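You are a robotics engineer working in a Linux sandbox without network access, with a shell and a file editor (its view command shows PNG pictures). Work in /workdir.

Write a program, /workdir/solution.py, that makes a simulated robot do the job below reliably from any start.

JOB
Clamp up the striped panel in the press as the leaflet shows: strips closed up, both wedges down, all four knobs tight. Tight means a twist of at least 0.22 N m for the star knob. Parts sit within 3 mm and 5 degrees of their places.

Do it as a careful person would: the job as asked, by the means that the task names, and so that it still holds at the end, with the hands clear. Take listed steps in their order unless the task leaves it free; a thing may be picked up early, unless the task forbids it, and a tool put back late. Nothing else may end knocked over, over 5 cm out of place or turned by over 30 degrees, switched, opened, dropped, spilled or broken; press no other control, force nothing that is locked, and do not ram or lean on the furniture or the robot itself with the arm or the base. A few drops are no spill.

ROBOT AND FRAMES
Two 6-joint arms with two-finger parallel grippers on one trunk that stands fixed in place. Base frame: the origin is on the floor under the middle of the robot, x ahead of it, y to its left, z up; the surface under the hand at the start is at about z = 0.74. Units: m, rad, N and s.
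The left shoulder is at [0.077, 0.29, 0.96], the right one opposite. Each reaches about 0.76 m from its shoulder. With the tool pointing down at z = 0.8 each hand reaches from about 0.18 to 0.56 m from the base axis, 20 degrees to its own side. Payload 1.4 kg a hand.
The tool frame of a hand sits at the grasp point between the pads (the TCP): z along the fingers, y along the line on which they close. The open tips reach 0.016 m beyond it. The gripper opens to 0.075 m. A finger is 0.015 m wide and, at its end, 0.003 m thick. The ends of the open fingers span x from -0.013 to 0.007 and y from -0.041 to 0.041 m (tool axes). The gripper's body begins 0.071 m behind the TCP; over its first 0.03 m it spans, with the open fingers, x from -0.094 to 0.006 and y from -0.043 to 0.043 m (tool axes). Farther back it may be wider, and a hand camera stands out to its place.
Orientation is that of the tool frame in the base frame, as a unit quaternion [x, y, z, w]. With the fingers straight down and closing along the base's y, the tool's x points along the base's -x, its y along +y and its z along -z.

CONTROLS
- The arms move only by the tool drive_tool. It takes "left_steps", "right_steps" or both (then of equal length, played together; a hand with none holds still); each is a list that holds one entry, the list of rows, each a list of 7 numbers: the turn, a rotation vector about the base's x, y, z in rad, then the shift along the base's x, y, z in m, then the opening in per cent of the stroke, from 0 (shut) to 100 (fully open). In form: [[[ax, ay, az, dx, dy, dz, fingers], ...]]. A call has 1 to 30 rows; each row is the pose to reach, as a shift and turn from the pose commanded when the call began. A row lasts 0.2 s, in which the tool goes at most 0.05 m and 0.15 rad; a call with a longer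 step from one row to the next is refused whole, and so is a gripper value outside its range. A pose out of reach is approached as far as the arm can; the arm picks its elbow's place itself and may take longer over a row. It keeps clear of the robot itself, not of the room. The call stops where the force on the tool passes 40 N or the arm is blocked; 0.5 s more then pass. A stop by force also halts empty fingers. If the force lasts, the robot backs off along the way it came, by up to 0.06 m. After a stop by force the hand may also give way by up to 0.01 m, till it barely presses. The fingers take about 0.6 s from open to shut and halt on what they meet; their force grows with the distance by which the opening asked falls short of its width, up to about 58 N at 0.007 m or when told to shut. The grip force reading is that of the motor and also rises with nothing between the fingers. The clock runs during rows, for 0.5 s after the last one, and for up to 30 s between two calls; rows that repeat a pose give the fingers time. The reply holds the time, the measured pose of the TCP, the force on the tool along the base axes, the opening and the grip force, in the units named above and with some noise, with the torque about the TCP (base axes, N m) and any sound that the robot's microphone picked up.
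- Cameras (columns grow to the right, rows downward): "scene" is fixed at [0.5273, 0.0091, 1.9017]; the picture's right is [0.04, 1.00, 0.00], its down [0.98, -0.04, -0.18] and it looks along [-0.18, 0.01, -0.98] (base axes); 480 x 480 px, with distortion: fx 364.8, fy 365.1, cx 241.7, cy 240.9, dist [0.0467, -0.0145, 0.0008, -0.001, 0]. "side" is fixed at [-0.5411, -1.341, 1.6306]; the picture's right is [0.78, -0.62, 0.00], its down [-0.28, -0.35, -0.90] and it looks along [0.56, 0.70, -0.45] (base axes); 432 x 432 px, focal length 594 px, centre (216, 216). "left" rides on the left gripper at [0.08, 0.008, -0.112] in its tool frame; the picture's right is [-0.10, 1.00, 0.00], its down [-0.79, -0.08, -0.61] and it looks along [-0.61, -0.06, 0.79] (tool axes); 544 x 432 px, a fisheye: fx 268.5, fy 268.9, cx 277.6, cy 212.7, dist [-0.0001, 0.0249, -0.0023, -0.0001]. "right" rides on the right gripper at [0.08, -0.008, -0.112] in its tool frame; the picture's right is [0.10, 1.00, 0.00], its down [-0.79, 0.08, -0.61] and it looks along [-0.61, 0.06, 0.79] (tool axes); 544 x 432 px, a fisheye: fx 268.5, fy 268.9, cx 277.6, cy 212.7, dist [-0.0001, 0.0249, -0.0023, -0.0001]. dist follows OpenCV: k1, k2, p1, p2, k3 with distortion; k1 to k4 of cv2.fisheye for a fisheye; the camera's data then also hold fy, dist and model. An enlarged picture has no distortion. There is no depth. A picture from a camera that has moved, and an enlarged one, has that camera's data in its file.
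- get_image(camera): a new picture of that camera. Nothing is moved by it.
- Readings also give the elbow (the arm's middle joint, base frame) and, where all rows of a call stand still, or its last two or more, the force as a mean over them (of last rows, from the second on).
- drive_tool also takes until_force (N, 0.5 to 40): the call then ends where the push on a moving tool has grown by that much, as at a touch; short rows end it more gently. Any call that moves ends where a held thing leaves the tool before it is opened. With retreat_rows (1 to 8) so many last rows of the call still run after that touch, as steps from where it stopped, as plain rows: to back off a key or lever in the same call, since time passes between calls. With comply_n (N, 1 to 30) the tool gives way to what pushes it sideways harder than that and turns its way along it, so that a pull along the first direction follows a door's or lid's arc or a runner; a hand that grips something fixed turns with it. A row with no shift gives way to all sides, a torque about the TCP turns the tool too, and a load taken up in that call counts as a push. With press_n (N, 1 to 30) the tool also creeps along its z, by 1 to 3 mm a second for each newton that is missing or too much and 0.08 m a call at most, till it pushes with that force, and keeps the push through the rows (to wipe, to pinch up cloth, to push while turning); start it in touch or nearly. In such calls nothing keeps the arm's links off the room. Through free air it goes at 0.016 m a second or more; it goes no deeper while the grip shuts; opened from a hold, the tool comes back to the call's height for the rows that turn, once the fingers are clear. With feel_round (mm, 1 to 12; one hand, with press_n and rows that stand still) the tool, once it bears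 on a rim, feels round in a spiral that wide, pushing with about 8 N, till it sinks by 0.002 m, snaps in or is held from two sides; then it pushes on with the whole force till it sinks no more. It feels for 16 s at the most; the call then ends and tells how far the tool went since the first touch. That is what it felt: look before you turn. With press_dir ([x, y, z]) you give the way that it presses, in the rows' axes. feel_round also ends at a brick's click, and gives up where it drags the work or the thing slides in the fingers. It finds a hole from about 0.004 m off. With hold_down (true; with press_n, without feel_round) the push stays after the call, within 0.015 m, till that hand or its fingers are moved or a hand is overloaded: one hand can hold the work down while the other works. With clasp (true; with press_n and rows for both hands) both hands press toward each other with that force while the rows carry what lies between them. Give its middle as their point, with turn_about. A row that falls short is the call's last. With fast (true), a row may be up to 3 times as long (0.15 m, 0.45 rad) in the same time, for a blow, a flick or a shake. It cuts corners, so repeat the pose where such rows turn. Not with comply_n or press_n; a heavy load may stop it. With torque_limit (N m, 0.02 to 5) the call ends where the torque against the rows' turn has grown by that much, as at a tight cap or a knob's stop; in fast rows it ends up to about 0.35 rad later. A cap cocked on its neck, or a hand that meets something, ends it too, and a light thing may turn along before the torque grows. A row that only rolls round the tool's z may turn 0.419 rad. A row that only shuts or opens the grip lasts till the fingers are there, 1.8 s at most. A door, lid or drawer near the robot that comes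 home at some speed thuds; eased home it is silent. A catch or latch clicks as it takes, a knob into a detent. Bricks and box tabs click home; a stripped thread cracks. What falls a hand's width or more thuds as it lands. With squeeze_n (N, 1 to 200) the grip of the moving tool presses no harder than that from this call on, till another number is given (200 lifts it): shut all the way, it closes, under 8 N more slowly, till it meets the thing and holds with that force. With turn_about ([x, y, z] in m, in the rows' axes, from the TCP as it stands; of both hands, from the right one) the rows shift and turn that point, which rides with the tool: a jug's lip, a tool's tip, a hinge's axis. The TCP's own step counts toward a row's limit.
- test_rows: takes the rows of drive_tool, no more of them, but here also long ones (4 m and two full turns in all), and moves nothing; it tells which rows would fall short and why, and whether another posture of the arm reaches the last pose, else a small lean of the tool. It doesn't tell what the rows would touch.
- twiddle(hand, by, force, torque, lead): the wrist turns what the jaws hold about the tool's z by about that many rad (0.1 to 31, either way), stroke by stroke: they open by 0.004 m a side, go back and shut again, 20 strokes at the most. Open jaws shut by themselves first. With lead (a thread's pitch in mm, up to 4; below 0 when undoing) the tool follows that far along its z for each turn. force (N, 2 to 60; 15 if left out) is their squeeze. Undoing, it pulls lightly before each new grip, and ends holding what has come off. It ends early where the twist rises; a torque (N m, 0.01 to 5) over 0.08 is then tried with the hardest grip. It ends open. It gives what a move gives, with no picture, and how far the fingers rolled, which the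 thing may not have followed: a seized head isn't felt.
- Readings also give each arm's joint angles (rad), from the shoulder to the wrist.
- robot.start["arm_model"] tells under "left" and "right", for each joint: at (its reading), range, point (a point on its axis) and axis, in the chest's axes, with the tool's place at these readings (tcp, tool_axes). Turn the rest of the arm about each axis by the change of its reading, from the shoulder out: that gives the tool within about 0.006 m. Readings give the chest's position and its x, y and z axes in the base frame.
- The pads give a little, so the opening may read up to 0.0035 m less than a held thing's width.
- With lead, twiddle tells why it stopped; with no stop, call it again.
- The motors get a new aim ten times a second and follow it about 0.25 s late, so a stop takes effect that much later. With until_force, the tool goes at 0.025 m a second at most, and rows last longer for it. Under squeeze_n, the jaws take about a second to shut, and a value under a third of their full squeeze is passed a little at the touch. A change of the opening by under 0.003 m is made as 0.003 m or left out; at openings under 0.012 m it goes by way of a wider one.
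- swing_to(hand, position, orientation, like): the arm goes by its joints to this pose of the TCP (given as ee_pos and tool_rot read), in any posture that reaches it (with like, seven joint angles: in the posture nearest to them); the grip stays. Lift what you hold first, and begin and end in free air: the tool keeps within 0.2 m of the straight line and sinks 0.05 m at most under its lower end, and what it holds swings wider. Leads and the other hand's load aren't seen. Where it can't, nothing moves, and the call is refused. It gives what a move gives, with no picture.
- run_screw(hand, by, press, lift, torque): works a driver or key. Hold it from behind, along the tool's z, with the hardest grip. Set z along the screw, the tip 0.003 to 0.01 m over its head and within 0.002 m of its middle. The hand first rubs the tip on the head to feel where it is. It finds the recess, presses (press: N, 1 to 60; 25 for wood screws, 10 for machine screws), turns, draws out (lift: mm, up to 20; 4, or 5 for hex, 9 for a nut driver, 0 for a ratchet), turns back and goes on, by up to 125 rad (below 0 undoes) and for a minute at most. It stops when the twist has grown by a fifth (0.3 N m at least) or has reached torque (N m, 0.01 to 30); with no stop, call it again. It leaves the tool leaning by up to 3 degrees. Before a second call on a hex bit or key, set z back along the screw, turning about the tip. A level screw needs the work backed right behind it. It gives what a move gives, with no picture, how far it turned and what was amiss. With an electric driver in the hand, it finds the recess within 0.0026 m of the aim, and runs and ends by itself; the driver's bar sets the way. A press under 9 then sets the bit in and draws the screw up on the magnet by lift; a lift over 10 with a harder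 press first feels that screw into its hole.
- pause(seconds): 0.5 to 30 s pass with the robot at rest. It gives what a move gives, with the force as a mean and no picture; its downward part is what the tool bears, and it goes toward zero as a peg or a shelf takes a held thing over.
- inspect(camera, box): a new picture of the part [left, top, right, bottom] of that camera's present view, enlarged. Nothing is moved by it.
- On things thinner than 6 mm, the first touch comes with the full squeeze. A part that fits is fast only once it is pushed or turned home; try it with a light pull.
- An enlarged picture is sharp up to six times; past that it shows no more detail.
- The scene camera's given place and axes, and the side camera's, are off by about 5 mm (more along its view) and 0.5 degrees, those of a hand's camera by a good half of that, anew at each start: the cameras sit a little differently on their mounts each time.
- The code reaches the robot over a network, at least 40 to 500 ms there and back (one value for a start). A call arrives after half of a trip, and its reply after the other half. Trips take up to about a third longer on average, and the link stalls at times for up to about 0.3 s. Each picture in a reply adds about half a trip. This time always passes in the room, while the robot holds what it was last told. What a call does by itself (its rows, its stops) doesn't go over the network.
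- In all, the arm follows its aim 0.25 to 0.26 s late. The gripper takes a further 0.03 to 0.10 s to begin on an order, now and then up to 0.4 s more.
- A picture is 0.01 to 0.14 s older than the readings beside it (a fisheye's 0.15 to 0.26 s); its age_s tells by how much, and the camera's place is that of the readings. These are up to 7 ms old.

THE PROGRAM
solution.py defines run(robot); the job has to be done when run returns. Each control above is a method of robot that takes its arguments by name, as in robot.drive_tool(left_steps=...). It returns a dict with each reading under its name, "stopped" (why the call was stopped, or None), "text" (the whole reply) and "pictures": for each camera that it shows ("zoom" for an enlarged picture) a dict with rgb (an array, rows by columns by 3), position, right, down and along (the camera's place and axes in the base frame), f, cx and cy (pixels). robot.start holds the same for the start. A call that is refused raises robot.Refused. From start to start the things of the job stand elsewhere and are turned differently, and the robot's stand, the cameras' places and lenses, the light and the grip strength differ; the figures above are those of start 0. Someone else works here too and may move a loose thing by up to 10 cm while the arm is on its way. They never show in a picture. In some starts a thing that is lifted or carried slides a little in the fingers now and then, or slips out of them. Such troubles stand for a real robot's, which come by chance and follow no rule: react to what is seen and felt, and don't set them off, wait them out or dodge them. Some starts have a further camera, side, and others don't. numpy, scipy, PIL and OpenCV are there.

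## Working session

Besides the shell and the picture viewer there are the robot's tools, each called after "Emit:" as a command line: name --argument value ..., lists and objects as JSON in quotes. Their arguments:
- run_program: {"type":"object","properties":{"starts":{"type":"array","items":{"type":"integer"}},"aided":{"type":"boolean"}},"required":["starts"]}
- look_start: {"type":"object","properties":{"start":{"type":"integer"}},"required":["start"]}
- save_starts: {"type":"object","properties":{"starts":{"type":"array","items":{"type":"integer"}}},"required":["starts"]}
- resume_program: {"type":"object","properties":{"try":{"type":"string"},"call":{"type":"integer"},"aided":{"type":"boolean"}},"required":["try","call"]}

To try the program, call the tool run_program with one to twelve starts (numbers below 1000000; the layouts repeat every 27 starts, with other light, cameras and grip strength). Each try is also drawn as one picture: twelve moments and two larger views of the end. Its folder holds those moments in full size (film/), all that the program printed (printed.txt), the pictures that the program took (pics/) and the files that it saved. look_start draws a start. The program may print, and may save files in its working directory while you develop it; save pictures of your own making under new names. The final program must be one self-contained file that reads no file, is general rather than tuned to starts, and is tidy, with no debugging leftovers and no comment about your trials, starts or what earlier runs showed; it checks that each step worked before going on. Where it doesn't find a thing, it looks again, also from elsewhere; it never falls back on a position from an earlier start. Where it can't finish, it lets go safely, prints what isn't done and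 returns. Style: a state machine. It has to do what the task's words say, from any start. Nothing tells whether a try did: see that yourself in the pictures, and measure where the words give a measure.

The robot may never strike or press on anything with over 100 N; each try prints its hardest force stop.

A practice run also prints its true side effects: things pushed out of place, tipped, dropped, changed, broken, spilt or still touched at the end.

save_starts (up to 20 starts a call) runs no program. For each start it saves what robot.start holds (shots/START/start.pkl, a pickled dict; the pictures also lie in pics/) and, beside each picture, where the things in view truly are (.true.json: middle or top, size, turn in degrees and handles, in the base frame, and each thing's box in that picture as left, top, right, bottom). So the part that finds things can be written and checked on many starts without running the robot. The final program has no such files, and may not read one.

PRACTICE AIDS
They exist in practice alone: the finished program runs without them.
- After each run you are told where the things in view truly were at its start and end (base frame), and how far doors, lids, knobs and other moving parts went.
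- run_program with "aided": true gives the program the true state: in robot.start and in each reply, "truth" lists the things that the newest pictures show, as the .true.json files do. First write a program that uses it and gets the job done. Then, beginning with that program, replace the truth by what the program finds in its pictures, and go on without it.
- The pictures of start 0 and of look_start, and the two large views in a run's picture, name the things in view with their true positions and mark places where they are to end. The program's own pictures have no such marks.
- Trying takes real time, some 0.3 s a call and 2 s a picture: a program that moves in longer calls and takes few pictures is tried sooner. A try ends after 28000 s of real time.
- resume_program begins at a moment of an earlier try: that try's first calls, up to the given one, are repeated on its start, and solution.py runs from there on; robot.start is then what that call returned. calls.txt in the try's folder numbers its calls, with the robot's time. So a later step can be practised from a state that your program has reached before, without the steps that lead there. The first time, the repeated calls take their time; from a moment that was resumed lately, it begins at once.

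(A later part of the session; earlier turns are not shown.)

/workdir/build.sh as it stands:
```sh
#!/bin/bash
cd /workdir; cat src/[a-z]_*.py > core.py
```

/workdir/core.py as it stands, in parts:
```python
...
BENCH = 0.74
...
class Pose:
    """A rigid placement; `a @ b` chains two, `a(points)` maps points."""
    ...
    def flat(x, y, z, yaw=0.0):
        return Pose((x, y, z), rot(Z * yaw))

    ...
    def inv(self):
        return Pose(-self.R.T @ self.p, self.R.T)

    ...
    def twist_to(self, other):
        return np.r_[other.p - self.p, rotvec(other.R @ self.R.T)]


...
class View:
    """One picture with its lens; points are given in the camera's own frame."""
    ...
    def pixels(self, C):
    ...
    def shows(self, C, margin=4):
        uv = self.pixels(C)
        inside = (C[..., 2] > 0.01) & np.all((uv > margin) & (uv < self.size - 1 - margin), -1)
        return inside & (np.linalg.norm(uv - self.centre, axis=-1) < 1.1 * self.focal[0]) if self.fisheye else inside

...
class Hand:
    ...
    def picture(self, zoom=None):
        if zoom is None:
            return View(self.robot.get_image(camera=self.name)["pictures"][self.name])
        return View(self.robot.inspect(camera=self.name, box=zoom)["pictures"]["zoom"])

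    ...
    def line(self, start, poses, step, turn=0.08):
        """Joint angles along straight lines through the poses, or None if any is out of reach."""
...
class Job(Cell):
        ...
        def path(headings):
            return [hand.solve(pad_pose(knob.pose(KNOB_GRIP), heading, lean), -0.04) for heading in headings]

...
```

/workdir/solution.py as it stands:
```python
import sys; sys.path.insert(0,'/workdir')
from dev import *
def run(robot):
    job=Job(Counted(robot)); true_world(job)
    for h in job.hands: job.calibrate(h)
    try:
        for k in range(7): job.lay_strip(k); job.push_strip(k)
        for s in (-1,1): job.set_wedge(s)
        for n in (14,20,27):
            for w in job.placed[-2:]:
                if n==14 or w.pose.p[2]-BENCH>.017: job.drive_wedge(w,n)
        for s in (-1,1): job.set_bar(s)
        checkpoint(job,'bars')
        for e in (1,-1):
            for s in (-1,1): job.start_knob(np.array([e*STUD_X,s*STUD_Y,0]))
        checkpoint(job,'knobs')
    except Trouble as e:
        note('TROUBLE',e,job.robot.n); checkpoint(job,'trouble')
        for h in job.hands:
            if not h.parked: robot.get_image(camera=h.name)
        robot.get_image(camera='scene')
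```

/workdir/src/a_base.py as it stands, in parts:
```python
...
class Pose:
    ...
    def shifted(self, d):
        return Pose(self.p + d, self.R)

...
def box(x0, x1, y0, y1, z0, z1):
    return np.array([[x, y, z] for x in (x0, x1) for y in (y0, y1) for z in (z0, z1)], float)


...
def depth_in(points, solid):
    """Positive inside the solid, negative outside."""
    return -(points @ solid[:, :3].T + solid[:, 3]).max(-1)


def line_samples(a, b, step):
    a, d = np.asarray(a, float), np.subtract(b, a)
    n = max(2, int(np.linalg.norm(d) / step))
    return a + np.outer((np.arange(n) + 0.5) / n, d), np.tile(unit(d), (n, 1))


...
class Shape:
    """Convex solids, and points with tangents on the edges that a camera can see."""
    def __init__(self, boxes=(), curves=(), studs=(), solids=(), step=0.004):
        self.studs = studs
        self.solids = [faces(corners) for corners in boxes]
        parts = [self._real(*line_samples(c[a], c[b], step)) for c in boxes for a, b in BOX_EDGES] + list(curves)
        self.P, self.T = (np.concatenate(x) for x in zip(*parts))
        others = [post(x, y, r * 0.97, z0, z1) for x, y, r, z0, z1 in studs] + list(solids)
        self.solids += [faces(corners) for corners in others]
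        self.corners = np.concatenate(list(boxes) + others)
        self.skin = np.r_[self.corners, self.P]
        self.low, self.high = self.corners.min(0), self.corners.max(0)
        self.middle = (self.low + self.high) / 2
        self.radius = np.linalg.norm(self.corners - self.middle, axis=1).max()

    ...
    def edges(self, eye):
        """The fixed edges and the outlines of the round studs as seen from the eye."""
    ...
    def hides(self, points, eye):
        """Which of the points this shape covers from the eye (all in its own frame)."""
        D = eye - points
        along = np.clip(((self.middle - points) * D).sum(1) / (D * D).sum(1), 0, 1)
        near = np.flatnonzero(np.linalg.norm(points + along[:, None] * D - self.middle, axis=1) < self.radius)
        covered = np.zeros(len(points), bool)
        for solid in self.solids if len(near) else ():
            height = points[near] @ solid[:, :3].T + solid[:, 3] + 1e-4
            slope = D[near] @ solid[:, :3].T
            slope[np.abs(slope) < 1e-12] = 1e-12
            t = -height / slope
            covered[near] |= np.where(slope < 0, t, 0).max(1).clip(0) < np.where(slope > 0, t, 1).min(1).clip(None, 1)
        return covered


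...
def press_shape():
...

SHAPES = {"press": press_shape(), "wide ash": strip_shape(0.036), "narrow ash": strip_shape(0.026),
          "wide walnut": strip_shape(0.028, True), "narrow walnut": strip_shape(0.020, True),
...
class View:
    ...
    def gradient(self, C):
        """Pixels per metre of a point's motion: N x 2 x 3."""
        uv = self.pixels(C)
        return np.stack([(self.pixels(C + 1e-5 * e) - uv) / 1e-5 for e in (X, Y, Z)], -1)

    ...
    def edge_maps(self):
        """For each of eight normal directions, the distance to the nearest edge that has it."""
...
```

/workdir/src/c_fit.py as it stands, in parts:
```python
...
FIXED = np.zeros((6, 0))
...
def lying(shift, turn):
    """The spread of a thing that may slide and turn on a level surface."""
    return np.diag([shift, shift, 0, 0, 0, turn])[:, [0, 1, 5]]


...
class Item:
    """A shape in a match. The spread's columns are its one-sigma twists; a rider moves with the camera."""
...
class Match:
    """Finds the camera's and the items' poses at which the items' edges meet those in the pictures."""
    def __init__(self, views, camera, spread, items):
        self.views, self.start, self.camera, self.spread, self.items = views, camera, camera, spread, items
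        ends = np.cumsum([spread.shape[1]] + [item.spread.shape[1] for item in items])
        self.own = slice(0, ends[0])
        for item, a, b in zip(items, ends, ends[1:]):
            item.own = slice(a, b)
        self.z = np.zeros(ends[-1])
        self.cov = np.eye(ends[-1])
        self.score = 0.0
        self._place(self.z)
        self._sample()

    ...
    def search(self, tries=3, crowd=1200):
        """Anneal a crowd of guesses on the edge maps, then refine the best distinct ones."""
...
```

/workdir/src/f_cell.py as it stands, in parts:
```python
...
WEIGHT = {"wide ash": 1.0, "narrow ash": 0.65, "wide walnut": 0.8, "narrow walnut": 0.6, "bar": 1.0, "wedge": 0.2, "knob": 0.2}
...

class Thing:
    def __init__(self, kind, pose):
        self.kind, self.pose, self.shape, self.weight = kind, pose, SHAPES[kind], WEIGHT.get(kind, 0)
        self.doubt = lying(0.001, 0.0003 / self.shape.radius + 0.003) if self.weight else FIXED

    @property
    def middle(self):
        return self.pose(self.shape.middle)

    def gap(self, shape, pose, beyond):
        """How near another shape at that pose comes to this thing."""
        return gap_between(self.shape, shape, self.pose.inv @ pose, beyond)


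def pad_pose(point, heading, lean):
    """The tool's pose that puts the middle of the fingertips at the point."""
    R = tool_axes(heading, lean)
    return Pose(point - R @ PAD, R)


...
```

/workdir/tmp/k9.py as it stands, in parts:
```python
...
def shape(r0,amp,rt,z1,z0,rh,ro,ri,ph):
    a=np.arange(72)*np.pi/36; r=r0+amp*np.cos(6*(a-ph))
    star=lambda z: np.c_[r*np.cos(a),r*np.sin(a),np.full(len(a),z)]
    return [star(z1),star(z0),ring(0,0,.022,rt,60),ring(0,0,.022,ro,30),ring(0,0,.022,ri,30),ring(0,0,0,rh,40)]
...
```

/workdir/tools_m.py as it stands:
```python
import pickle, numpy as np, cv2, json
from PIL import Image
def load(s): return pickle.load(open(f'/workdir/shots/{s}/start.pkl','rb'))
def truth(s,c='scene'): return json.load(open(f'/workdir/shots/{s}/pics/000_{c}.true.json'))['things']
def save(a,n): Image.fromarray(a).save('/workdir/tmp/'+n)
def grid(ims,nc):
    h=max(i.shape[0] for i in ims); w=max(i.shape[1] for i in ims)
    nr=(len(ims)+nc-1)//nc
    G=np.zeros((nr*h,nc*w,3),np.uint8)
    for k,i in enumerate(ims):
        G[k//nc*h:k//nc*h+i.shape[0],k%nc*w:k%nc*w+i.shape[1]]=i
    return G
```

View /workdir/tmp/v.jpg

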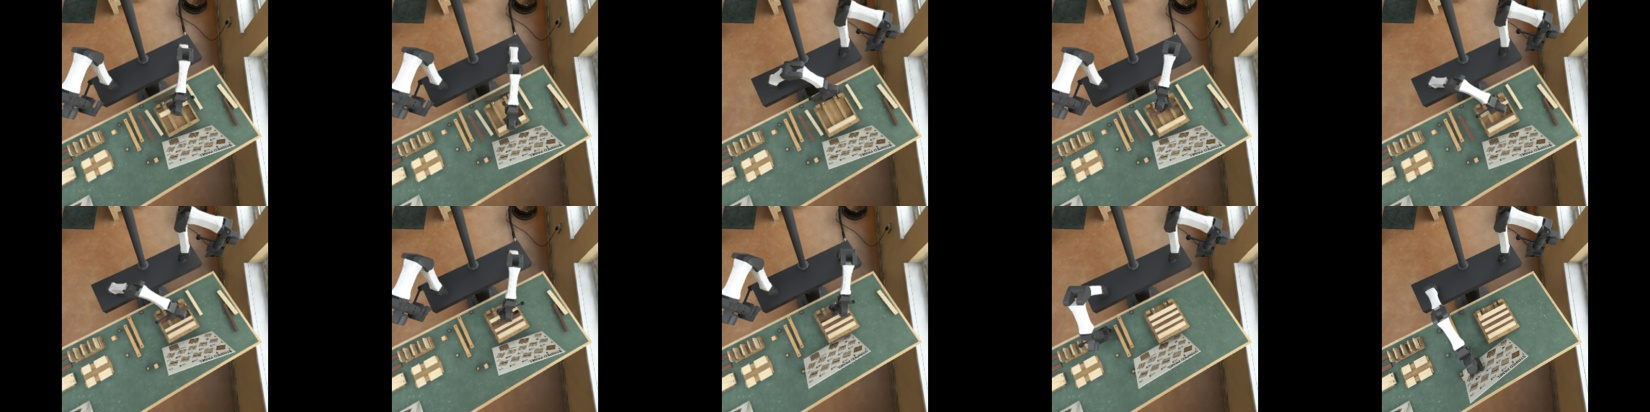

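```bash
cd /workdir && cat runs/008_start2/solution.py | head -30; python3 - <<'E'
import pickle
L=pickle.load(open('/workdir/runs/008_start2/log.pkl','rb')); print(type(L), L.keys() if hasattr(L,'keys') else len(L))
for k,v in L.items():
    if k!='truth': print(k,type(v),len(v))
E
```

```text
import sys,os,time
sys.path.insert(0,'/workdir')
from exp_hand import *
def run(robot):
    start=int(os.getcwd().split('start')[-1]); pp=pickle.load(open('/workdir/tmp/presspos.pkl','rb'))[start]
    Hs=[H(robot,n) for n in SIDE]; log=dict(views=[],fingers=[],rep=[])
    for h in Hs: park(h)
    log['tiles'],log['truth']=tiles(robot)
    rng=np.random.default_rng(start)
    for h in Hs:
        def view(tag):
            time.sleep(.25); r=robot.get_image(camera=h.name); log['views'].append(dict(h=h.name,tag=tag,q=h.q.copy(),aim=h.aim.copy(),dir=h.dir.copy(),F=h.F,w=h.w,pic=r['pictures'][h.name]))
        for g in (100,45,0):
            h.send([h.aim]*4,g); r=robot.inspect(camera=h.name,box=[180,130,376,286]); log['fingers'].append(dict(h=h.name,w=h.w,pic=r['pictures']['zoom'],q=h.q.copy(),wide=robot.get_image(camera=h.name)['pictures'][h.name]))
        h.goq(inverse(h.side,Pose([.35,.12*h.side+pp[1]*.5,.96],tool_axes(-.4*h.side))),grip=100); view('first')
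        n=0
        while n<18:
            lean=rng.uniform(-.1,.9); p=pp+[rng.uniform(-.14,.08),rng.uniform(-.12,.12)+.04*h.side,rng.uniform(.13,.2)]
            pose=Pose(p,tool_axes(rng.uniform(-1.9,1.2)*h.side,lean)); q=inverse(h.side,pose)
            if joint_room(q)<.06: continue
            c=pose([.08,0,-.112]); look=pose.R@[-.45,0,.89]; hit=c+look*(BENCH+.03-c[2])/look[2]
            if c[2]<.89 or np.abs(hit-pp)[:2].max()>.13: continue
            if min(min(forward(h.side,h.q+(q-h.q)*k/10)([[0,0,0],[.09,0,-.11]])[:,2]) for k in range(11))<.86: continue
            n+=1; h.goq(q); log['rep'].append(dict(h=h.name,tag='big',want=q,q=h.q.copy(),aim=h.aim.copy(),dir=h.dir.copy(),F=h.F)); view('big')
            if n%6==0:
                u=np.array([1,1,-1,1,1,1.])*rng.choice([-1,1],6); u[2]=-u[1]
                for k in (1,-1): h.goq(q+k*u*.012,nmin=3); view('small')
                for k in range(4):
                    h.goq(q+u*.03); h.goq(q,nmin=(2,2,5,5)[k]); log['rep'].append(dict(h=h.name,tag='rep%d'%k,want=q,q=h.q.copy(),aim=h.aim.copy(),dir=h.dir.copy(),F=h.F))
        h.goq(inverse(h.side,Pose([.3,.25*h.side,.98],tool_axes(0)))); park(h)
<class 'dict'> dict_keys(['views', 'fingers', 'rep', 'tiles', 'truth'])
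views <class 'list'> 50
fingers <class 'list'> 6
rep <class 'list'> 60
tiles <class 'list'> 9
```

```bash
cd /workdir && cat > tmp/s1.py <<'E'
import sys; sys.path.insert(0,'/workdir')
from dev import *
def ortho(views,cam,z=BENCH+.018,res=.001):
    xs=np.arange(.12,.9,res); ys=np.arange(-.72,.64,res)
    G=np.stack(np.broadcast_arrays(xs[:,None],ys[None],z),-1); C=cam.inv(G); out=np.zeros(G.shape,np.uint8)
    for v in views:
        uv=v.pixels(C).astype(np.float32); m=v.shows(C,1)
        out[m]=cv2.remap(v.rgb,uv[...,0],uv[...,1],cv2.INTER_LINEAR)[m]
    return out
if __name__=='__main__':
    ims=[]
    for s in (16,14,2,23,5,18):
        L=pickle.load(open(f'/workdir/runs/008_start{s}/log.pkl','rb')); V=[View(p) for p in L['tiles']]
        print(s,[(tuple(v.size),int(v.focal[0])) for v in V[:3]],V[0].given.p,max(np.abs(V[0].given.twist_to(v.given)).max() for v in V))
        ims.append(cv2.resize(ortho(V,V[0].given),None,fx=.6,fy=.6,interpolation=cv2.INTER_AREA))
    save(grid(ims,2),'v.jpg')
E
python3 tmp/s1.py
```

```text
16 [((np.int64(480), np.int64(480)), 470), ((np.int64(480), np.int64(480)), 1376), ((np.int64(480), np.int64(480)), 1234)] [0.17 0.2  1.91] 0.0
14 [((np.int64(480), np.int64(480)), 357), ((np.int64(480), np.int64(480)), 1137), ((np.int64(480), np.int64(480)), 1209)] [ 0.31 -0.12  1.92] 0.0
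2 [((np.int64(480), np.int64(480)), 421), ((np.int64(480), np.int64(480)), 1217), ((np.int64(480), np.int64(480)), 1284)] [ 0.6  -0.12  1.98] 0.0
23 [((np.int64(480), np.int64(480)), 370), ((np.int64(480), np.int64(480)), 1433), ((np.int64(480), np.int64(480)), 1484)] [ 0.77 -0.07  1.87] 0.0
5 [((np.int64(480), np.int64(480)), 385), ((np.int64(480), np.int64(480)), 1362), ((np.int64(480), np.int64(480)), 1405)] [ 0.19 -0.    1.94] 0.0
18 [((np.int64(480), np.int64(480)), 536), ((np.int64(480), np.int64(480)), 1734), ((np.int64(480), np.int64(480)), 1574)] [0.03 0.27 2.21] 0.0
```

View /workdir/tmp/v.jpg

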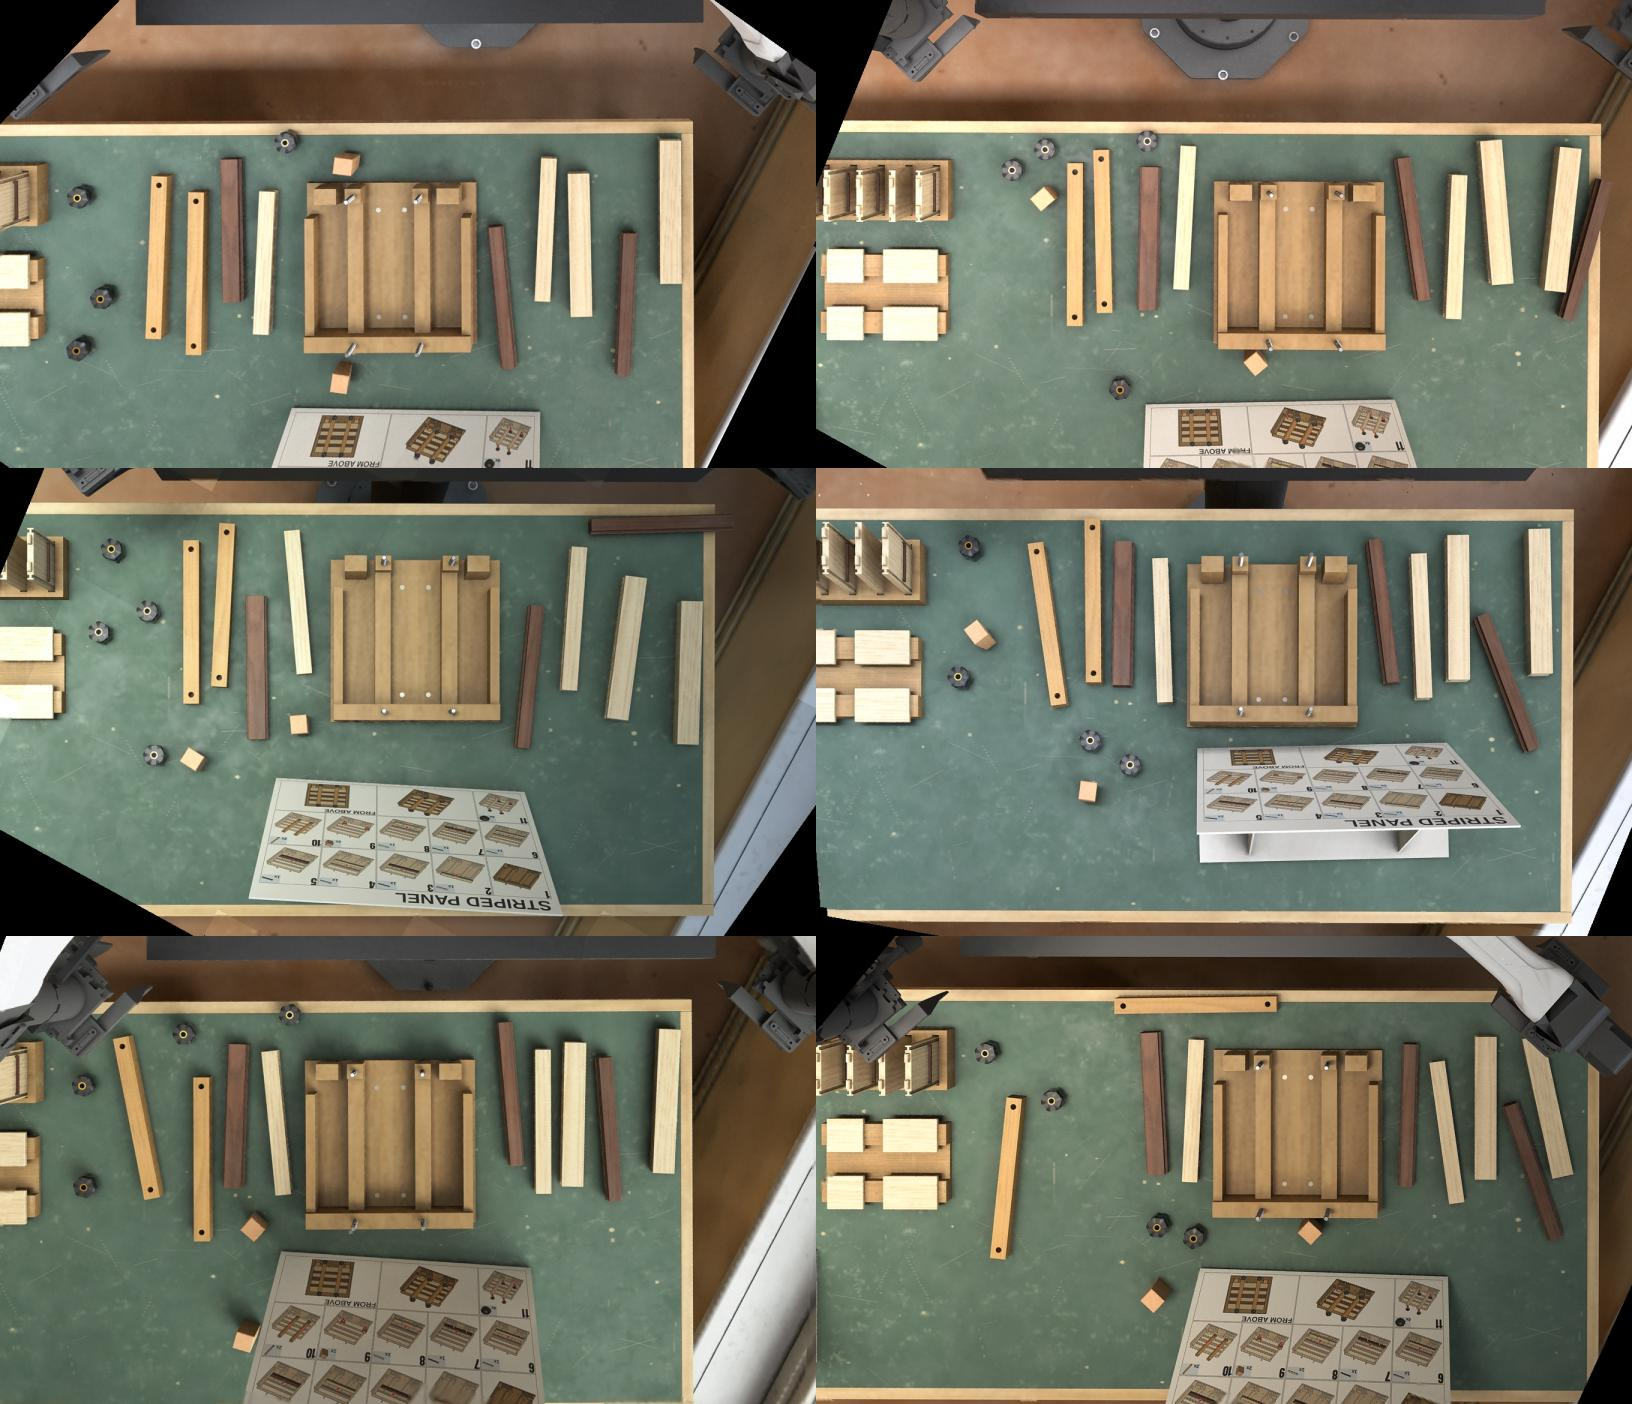

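```bash
cd /workdir && python3 - <<'E'
from dev import *
P=np.array([load(s)['pictures']['scene']['position'] for s in range(40)]); print(P.min(0),P.max(0), np.sort(P[:,0])[:6])
E_=np.array([np.r_[load(s)['left_ee_pos'],load(s)['right_ee_pos']] for s in range(40)]); print(E_.min(0),E_.max(0))
ims=[]
for s in range(40):
    p=load(s)['pictures']
    if 'side' in p and len(ims)<3: ims.append(p['side']['rgb'])
for s in (14,18,23): ims.append(cv2.resize(load(s)['pictures']['scene']['rgb'],(432,432)))
save(grid(ims,3),'v.jpg')
E
```

```text
[ 0.02 -0.42  1.84] [0.77 0.35 2.25] [0.02 0.03 0.03 0.05 0.06 0.08]
[ 0.24  0.03  0.99  0.22 -0.51  0.99] [ 0.32  0.45  1.03  0.33 -0.13  1.03]
```

View /workdir/tmp/v.jpg

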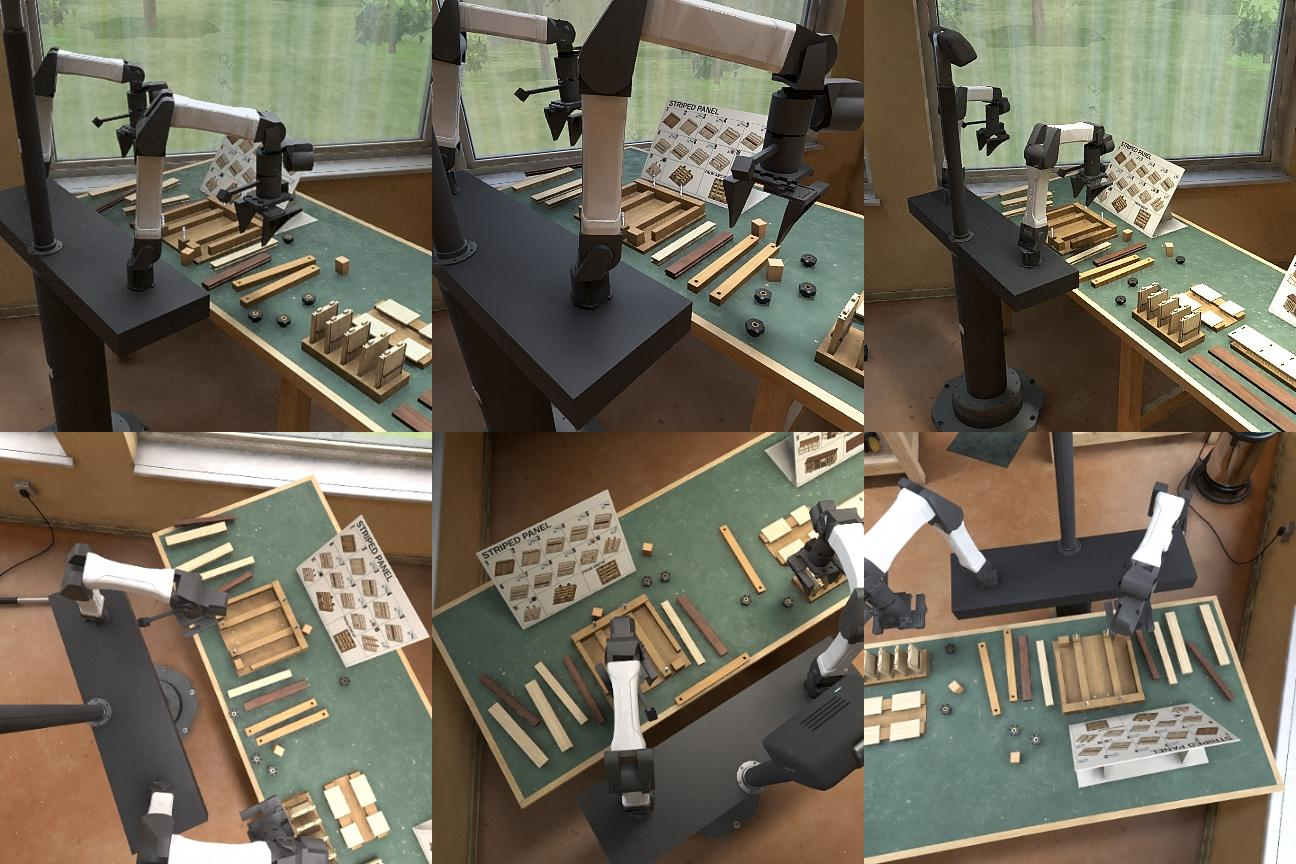

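```bash
cd /workdir && grep -l leaflet runs/*/pics/*.json shots/*/pics/*.json 2>/dev/null | head -3; python3 - <<'E'
from dev import *
from scipy.optimize import least_squares
# corners from the light-grey blob in base pictures
for s in (2,23):
    L=pickle.load(open(f'/workdir/runs/008_start{s}/log.pkl','rb')); v=View(L['tiles'][0])
    print([t for t in L['truth'] if 'leaf' in t['name']])
    im=cv2.resize(v.rgb,None,fx=3,fy=3,interpolation=cv2.INTER_CUBIC)
    c=(v.pixels(v.given.inv([.72,0,.85]))*3).astype(int); x0,y0=max(c[0]-350,0),max(c[1]-300,0); print(x0,y0)
    save(im[y0:y0+600,x0:x0+700],f'l{s}.png')
save(np.hstack([np.pad(a,((0,600-a.shape[0]),(0,700-a.shape[1]),(0,0))) for a in [np.array(Image.open(f'tmp/l{s}.png')) for s in (2,23)]]),'v.jpg')
E
```

```text
[]
564 734
[]
446 798
```

View /workdir/tmp/v.jpg

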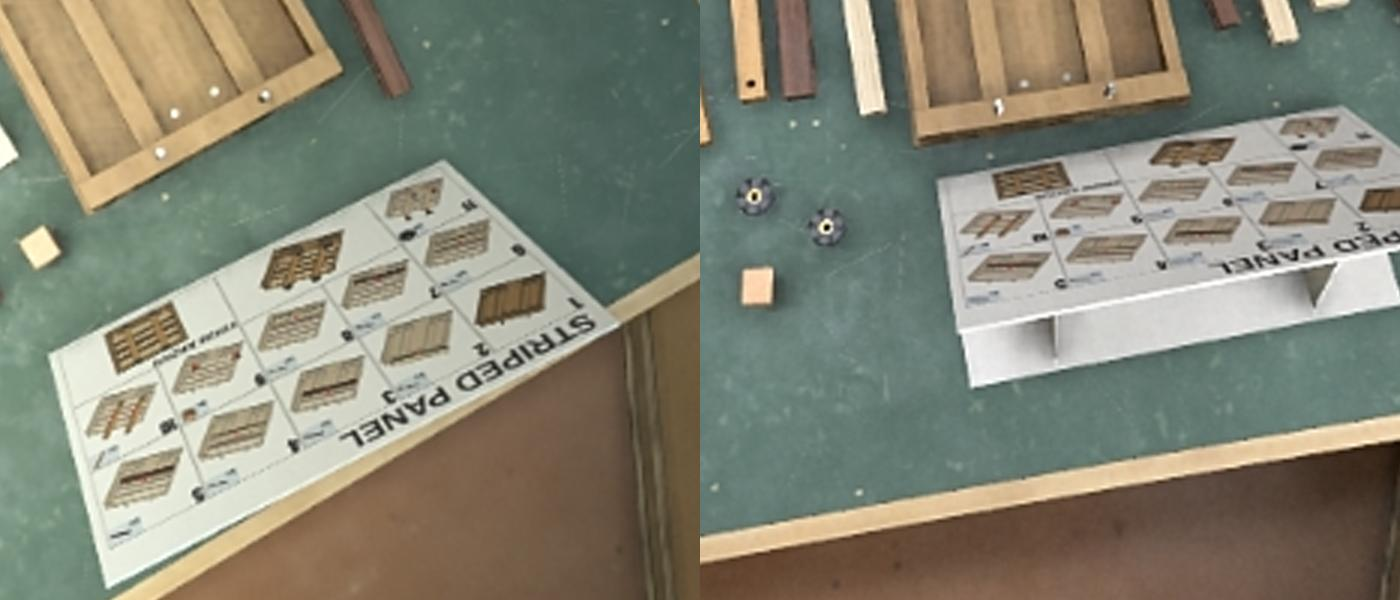

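```bash
cd /workdir && python3 - <<'E'
from dev import *
from scipy.optimize import least_squares
obs={2:((564,734),[(50,354),(444,160),(107,588),(623,324),None]),23:((446,798),[(237,179),(640,107),(258,331),None,(272,387)])}
V={s:View(pickle.load(open(f'/workdir/runs/008_start{s}/log.pkl','rb'))['tiles'][0]) for s in obs}
def res(p):
    W,D,H,B=p[:4]; r=[]
    for i,s in enumerate(obs):
        P=Pose.flat(p[4+3*i],p[5+3*i],BENCH,p[6+3*i])([[0,-W/2,.004],[0,W/2,.004],[D,-W/2,H],[D,W/2,H],[B,-W/2,.004]])
        uv=(V[s].pixels(V[s].given.inv(P))+.5)*3-.5-obs[s][0]
        r+=[uv[k]-o for k,o in enumerate(obs[s][1]) if o]
    return np.concatenate(r)
f=least_squares(res,[.42,.17,.245,.2,.65,0,0,.6,0,0]); np.set_printoptions(precision=4); print(f.x,f.fun)
E
```

```text
[ 0.4178  0.1518  0.2703  0.1927  0.648  -0.051  -0.0563  0.5797  0.1241  0.0214] [ 0.5857 -0.4563  0.5508 -0.6836 -0.2582  0.6705 -0.6051  0.164   0.4692  0.73   -0.0316 -0.2322  0.4731 -0.4712 -1.0145  0.1632]
```

```bash
cd /workdir && python3 - <<'E'
s=open('src/a_base.py').read()
s=s.replace('''SHAPES = {"press": press_shape(),''','''def leaflet_shape():
    """The sheet's foot lies along y; it leans back toward +x on its stand."""
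    sheet = np.array([[0, -0.209, 0.004], [0, 0.209, 0.004], [0.15, 0.209, 0.268], [0.15, -0.209, 0.268]])
    return Shape(curves=[line_samples(a, b, 0.006) for a, b in zip(sheet, np.roll(sheet, 1, 0))],
                 solids=[np.r_[sheet, box(0, 0.193, -0.209, 0.209, 0, 0.001)]])


SHAPES = {"press": press_shape(), "leaflet": leaflet_shape(),''')
s=s.replace('''            height = points[near] @ solid[:, :3].T + solid[:, 3] + 1e-4
''','''            if depth_in(eye, solid) > 0:
                continue
            height = points[near] @ solid[:, :3].T + solid[:, 3] + 1e-4
''')
s=s.replace('''        self.corners = np.concatenate(list(boxes) + others)
''','''        self.pieces = list(boxes) + others
        self.corners = np.concatenate(self.pieces)
''')
open('src/a_base.py','w').write(s)
s=open('src/c_fit.py').read()
s=s.replace("        self.score = 0.0\n","        self.score = self.agree = 0.0\n")
open('src/c_fit.py','w').write(s)
s=open('src/f_cell.py').read()
a=s.index('class Thing:'); b=s.index('def pad_pose')
thing=s[a:b]; s=s[:a]+s[b:]
w=[l for l in s.split('\n') if l.startswith('WEIGHT')][0]; s=s.replace(w+'\n','')
open('src/f_cell.py','w').write(s)
open('src/e_survey.py','w').write('''

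# ---------------------------------------------------------------- surveying the bench

'''+w+'''
COUNT = {"wide ash": 2, "narrow ash": 2, "wide walnut": 1, "narrow walnut": 2, "bar": 2, "wedge": 2, "knob": 4}
CELL = 0.002


'''+thing.replace('''kind, pose):
        self.kind, self.pose, self.shape, self.weight = kind, pose, SHAPES[kind], WEIGHT''','''kind, pose, shape=None):
        self.kind, self.pose, self.shape, self.weight = kind, pose, shape or SHAPES[kind], WEIGHT''')+'''def sweep(view, camera, shape, middle, reach, yaws):
    """The level pose near the middle at which the shape's edges best meet those in the picture."""
    shifts = np.array([[x, y, 0] for x in np.arange(-reach[0], reach[0], 0.005) for y in np.arange(-reach[1], reach[1], 0.005)])
    best = (-1, None)
    for yaw in yaws:
        pose = Pose.flat(*middle, BENCH, yaw)
        eye = pose.inv(camera.p)
        P, T = shape.edges(eye)
        keep = np.flatnonzero(~shape.hides(P, eye))
        keep = keep[::len(keep) // 150 + 1]
        C = camera.inv(pose(P[keep]))
        tangent = np.einsum("nij,nj->ni", view.gradient(C), T[keep] @ pose.R.T @ camera.R)
        facing = np.round(np.arctan2(tangent[:, 0], -tangent[:, 1]) * 8 / np.pi).astype(int) % 8
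        uv = np.round(view.pixels(C + (shifts @ camera.R)[:, None])).astype(int).clip(0, view.size - 1)
        score = np.exp(-view.edge_maps[facing, uv[..., 1], uv[..., 0]] ** 2 / 3).mean(1)
        best = max(best, (score.max(), pose.shifted(shifts[score.argmax()])), key=lambda e: e[0])
    return best[1]


def blur(image, sigma):
    return cv2.GaussianBlur(np.float32(image), (0, 0), sigma)


class Plan:
    """The scene camera's pictures, redrawn from straight above at one height and sorted by colour against the mat."""

    def __init__(self, views, camera, corner, height):
        self.camera, self.corner, self.level = camera, corner, BENCH + height
        rows, columns = np.mgrid[:750, :1220]
        C = camera.inv(self.place(rows / 2 - 0.25, columns / 2 - 0.25))
        image = np.zeros(C.shape, np.float32)
        for view in views:
            uv, shown = np.float32(view.pixels(C)), view.shows(C, 1)
            image[shown] = cv2.remap(view.rgb, uv[..., 0], uv[..., 1], cv2.INTER_LINEAR)[shown]
        image = np.log(cv2.resize(image, None, fx=0.5, fy=0.5, interpolation=cv2.INTER_AREA) + 6)
        red = image[..., 0] - image[..., 1]
        mat = np.abs(red - np.percentile(red, 25)) < 0.12
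        for _ in range(2):
            usual = blur(image * mat[..., None], 20) / (blur(mat, 20)[..., None] + 1e-9)
            self.colour = np.where(blur(mat, 20)[..., None] > 1e-4, image - usual, 1)
            red = self.colour[..., 0] - self.colour[..., 1]
            mat &= (np.abs(red) < 0.1) & (np.abs(self.colour[..., 1]) < 0.35)
        self.foreign = np.clip((red - 0.09) / 0.12, 0, 1)
        self.light = self.foreign * np.clip((self.colour[..., 1] + 0.05) / 0.2, 0, 1)
        self.dark = self.foreign - self.light
        count, labels, stats, _ = cv2.connectedComponentsWithStats(cv2.erode(np.uint8(mat), np.ones((3, 3))))
        large = np.flatnonzero(stats[1:, cv2.CC_STAT_AREA] > 3000) + 1
        self.outline = cv2.convexHull(np.argwhere(np.isin(labels, large))[:, ::-1].astype(np.int32))
        self.open = cv2.fillConvexPoly(np.zeros(mat.shape, np.uint8), self.outline, 1) > 0

    def place(self, row, column):
        return np.stack(np.broadcast_arrays(self.corner[0] + row * CELL, self.corner[1] + column * CELL, self.level), -1)

    def shadow(self, shape, pose, grow=0):
        """The cells that a shape covers, as the camera sees it."""
        mask = np.zeros(self.open.shape, np.uint8)
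        for piece in shape.pieces:
            ray = pose(piece) - self.camera.p
            cells = ((self.camera.p + ray * (self.level - self.camera.p[2]) / ray[:, 2:])[:, :2] - self.corner) / CELL
            cv2.fillConvexPoly(mask, cv2.convexHull(np.int32(np.round(cells[:, ::-1] * 16))), 1, shift=4)
        return cv2.dilate(mask, cv2.getStructuringElement(cv2.MORPH_ELLIPSE, (2 * grow + 1,) * 2)) > 0

    def contrast(self, tone):
        """Positive on that tone, negative off it, and zero off the mat or under what is already known."""
        return np.float32((2 * tone - 1) * self.open)

    def fills(self, thing, tone):
        """How well the thing's shadow is filled with the tone, and free of it all round."""
        inner, edge, outer = (self.shadow(thing.shape, thing.pose, grow) for grow in (0, 1, 3))
        contrast = self.contrast(tone)
        return (contrast[cv2.erode(np.uint8(inner), np.ones((3, 3))) > 0].mean() - contrast[outer & ~edge].mean()) / 2

    def rods(self, tone, length):
        """Poses at which a rod of that length and tone seems to lie."""
        contrast, n = self.contrast(tone), int(length / CELL) - 2 | 1
        best, yaws = np.full(contrast.shape, -1, np.float32), np.zeros(contrast.shape)
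        for yaw in np.arange(0, 180, 2):
            turn = cv2.getRotationMatrix2D((305, 187), -float(yaw), 1) + [[0, 0, 55], [0, 0, 173]]
            turned = cv2.warpAffine(contrast, turn, (720, 720))
            body, ends = cv2.blur(turned, (11, n)), cv2.blur(turned, (9, 5))
            sides = cv2.blur(turned, (3, n))
            score = (body - 0.15 * (np.roll(ends, n // 2 + 8, 0) + np.roll(ends, -n // 2 - 7, 0))
                     - 0.1 * (np.roll(sides, 13, 1) + np.roll(sides, -13, 1)))
            score = cv2.warpAffine(cv2.blur(score, (5, 5)), turn, contrast.shape[::-1], flags=cv2.WARP_INVERSE_MAP | cv2.INTER_LINEAR)
            yaws[score > best] = np.radians(yaw)
            best = np.maximum(best, score)
        return [Pose.flat(*self.place(*at)[:2], BENCH, yaws[at]) for at in self.peaks(best, 0.45, 14)]

    def lumps(self, tone, radius):
        """Places at which a round lump of that size and tone seems to lie."""
        r = np.hypot(*np.mgrid[-20:21, -20:21]) * CELL
        inside, around = r < radius, (r > radius + 0.011) & (r < radius + 0.02)
        score = cv2.filter2D(self.contrast(tone), -1, inside / inside.sum() - 0.7 * around / around.sum())
        return [Pose.flat(*self.place(*at)[:2], BENCH) for at in self.peaks(score, 0.6, 12)]

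    @staticmethod
    def peaks(score, least, most):
        cells = np.argwhere((score > least) & (score >= cv2.dilate(score, np.ones((11, 11)))))
        return sorted(map(tuple, cells), key=lambda at: -score[at])[:most]
''')
E
./build.sh; cat > tmp/s2.py <<'E'
import sys; sys.path.insert(0,'/workdir')
from dev import *
ims=[]
for s in (16,14,2,23,5,18):
    L=pickle.load(open(f'/workdir/runs/008_start{s}/log.pkl','rb')); V=[View(p) for p in L['tiles']]; t0=time.time()
    cam=V[0].given
    P=sweep(V[0],cam,SHAPES['press'],(.5,0),(.16,.2),np.radians(np.arange(-12,13,3)))
    it=Item(SHAPES['press'],P,lying(.004,.02)); m=Match(V,cam,np.eye(6)[:,2:3]*.012,[it]).search(); cam=m.camera; P=it.pose
    Lf=sweep(V[0],cam,SHAPES['leaflet'],P((.24,0,0))[:2],(.12,.26),np.radians(np.arange(-20,21,2)))
    il=Item(SHAPES['leaflet'],Lf,lying(.004,.02)); Match(V[:1],cam,FIXED,[il]).search()
    print(s,'press',P.p*1e3,P.yaw,it.agree,'cam dz',(cam.p-V[0].given.p)*1e3,'leaf',P.inv(il.pose.p)*1e3,np.degrees(il.pose.yaw),il.agree,time.time()-t0)
    pl=Plan(V,cam,P.p[:2]-[.27,.66],.018)
    pl.open&=~pl.shadow(SHAPES['press'],P,1)&~pl.shadow(SHAPES['leaflet'],il.pose,2)
    print(time.time()-t0)
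    im=np.uint8(np.stack([pl.light,pl.open*.3,pl.dark],-1)*255)
    for tone,l in ((pl.light,.24),(pl.light,.272),(pl.dark,.24)):
        for p in pl.rods(tone,l):
            a=(p([[-l/2,0,0],[l/2,0,0]])[:,:2]-pl.corner)/CELL; cv2.line(im,*map(tuple,a[:,::-1].astype(int).tolist()),(255,255,255) if l<.25 else (0,255,0))
    for tone,r,c in ((pl.light,.014,(255,255,0)),(pl.dark,.015,(0,255,255))):
        for p in pl.lumps(tone,r): cv2.circle(im,tuple(((p.p[:2]-pl.corner)/CELL)[::-1].astype(int).tolist()),13,c)
    print(time.time()-t0); ims.append(im)
save(grid(ims,2),'v.png')
E
python3 tmp/s2.py
```

```text
16 press [563.15 -70.67 740.  ] 0.005553591269027965 0.9123385203671304 cam dz [0.   0.   7.45] leaf [252.84  40.86   0.  ] -1.0393126448029795 0.8109038491145883 2.2280242443084717
3.6446127891540527
5.789480924606323
14 press [559.16  85.16 740.  ] -0.005396075414098754 0.9709216558757637 cam dz [0.   0.   2.14] leaf [237.45 -46.07   0.  ] 1.231735296062483 0.9607026931388797 2.158308744430542
3.473933458328247
5.532606840133667
2 press [406.26 -27.42 740.  ] -0.0012686659262178812 0.9447166748747974 cam dz [0.   0.   5.83] leaf [240.96 -26.99   0.  ] -2.1579768850800995 0.8287560002524204 2.011763334274292
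3.327042818069458
5.327033758163452
23 press [413.76  40.08 740.  ] -0.0026029149593273077 0.9722193216057127 cam dz [0.   0.   0.54] leaf [165.08  82.58   0.  ] 1.5428136747141454 1.0 1.988067865371704
3.2528762817382812
5.243112087249756
5 press [463.28 -70.25 740.  ] 0.0047720611782081 0.912398806625225 cam dz [ 0.    0.   -0.03] leaf [203.2   24.01   0.  ] -3.8141985779112164 0.8396652001500823 2.1573657989501953
3.517963409423828
5.742067337036133
18 press [449.51  79.91 740.  ] -0.0019447292559480048 0.9660783156777061 cam dz [ 0.    0.   14.49] leaf [245.61  45.73   0.  ] -2.073231465395085 0.8413811519628336 2.221635103225708
3.579183578491211
5.743292808532715
```

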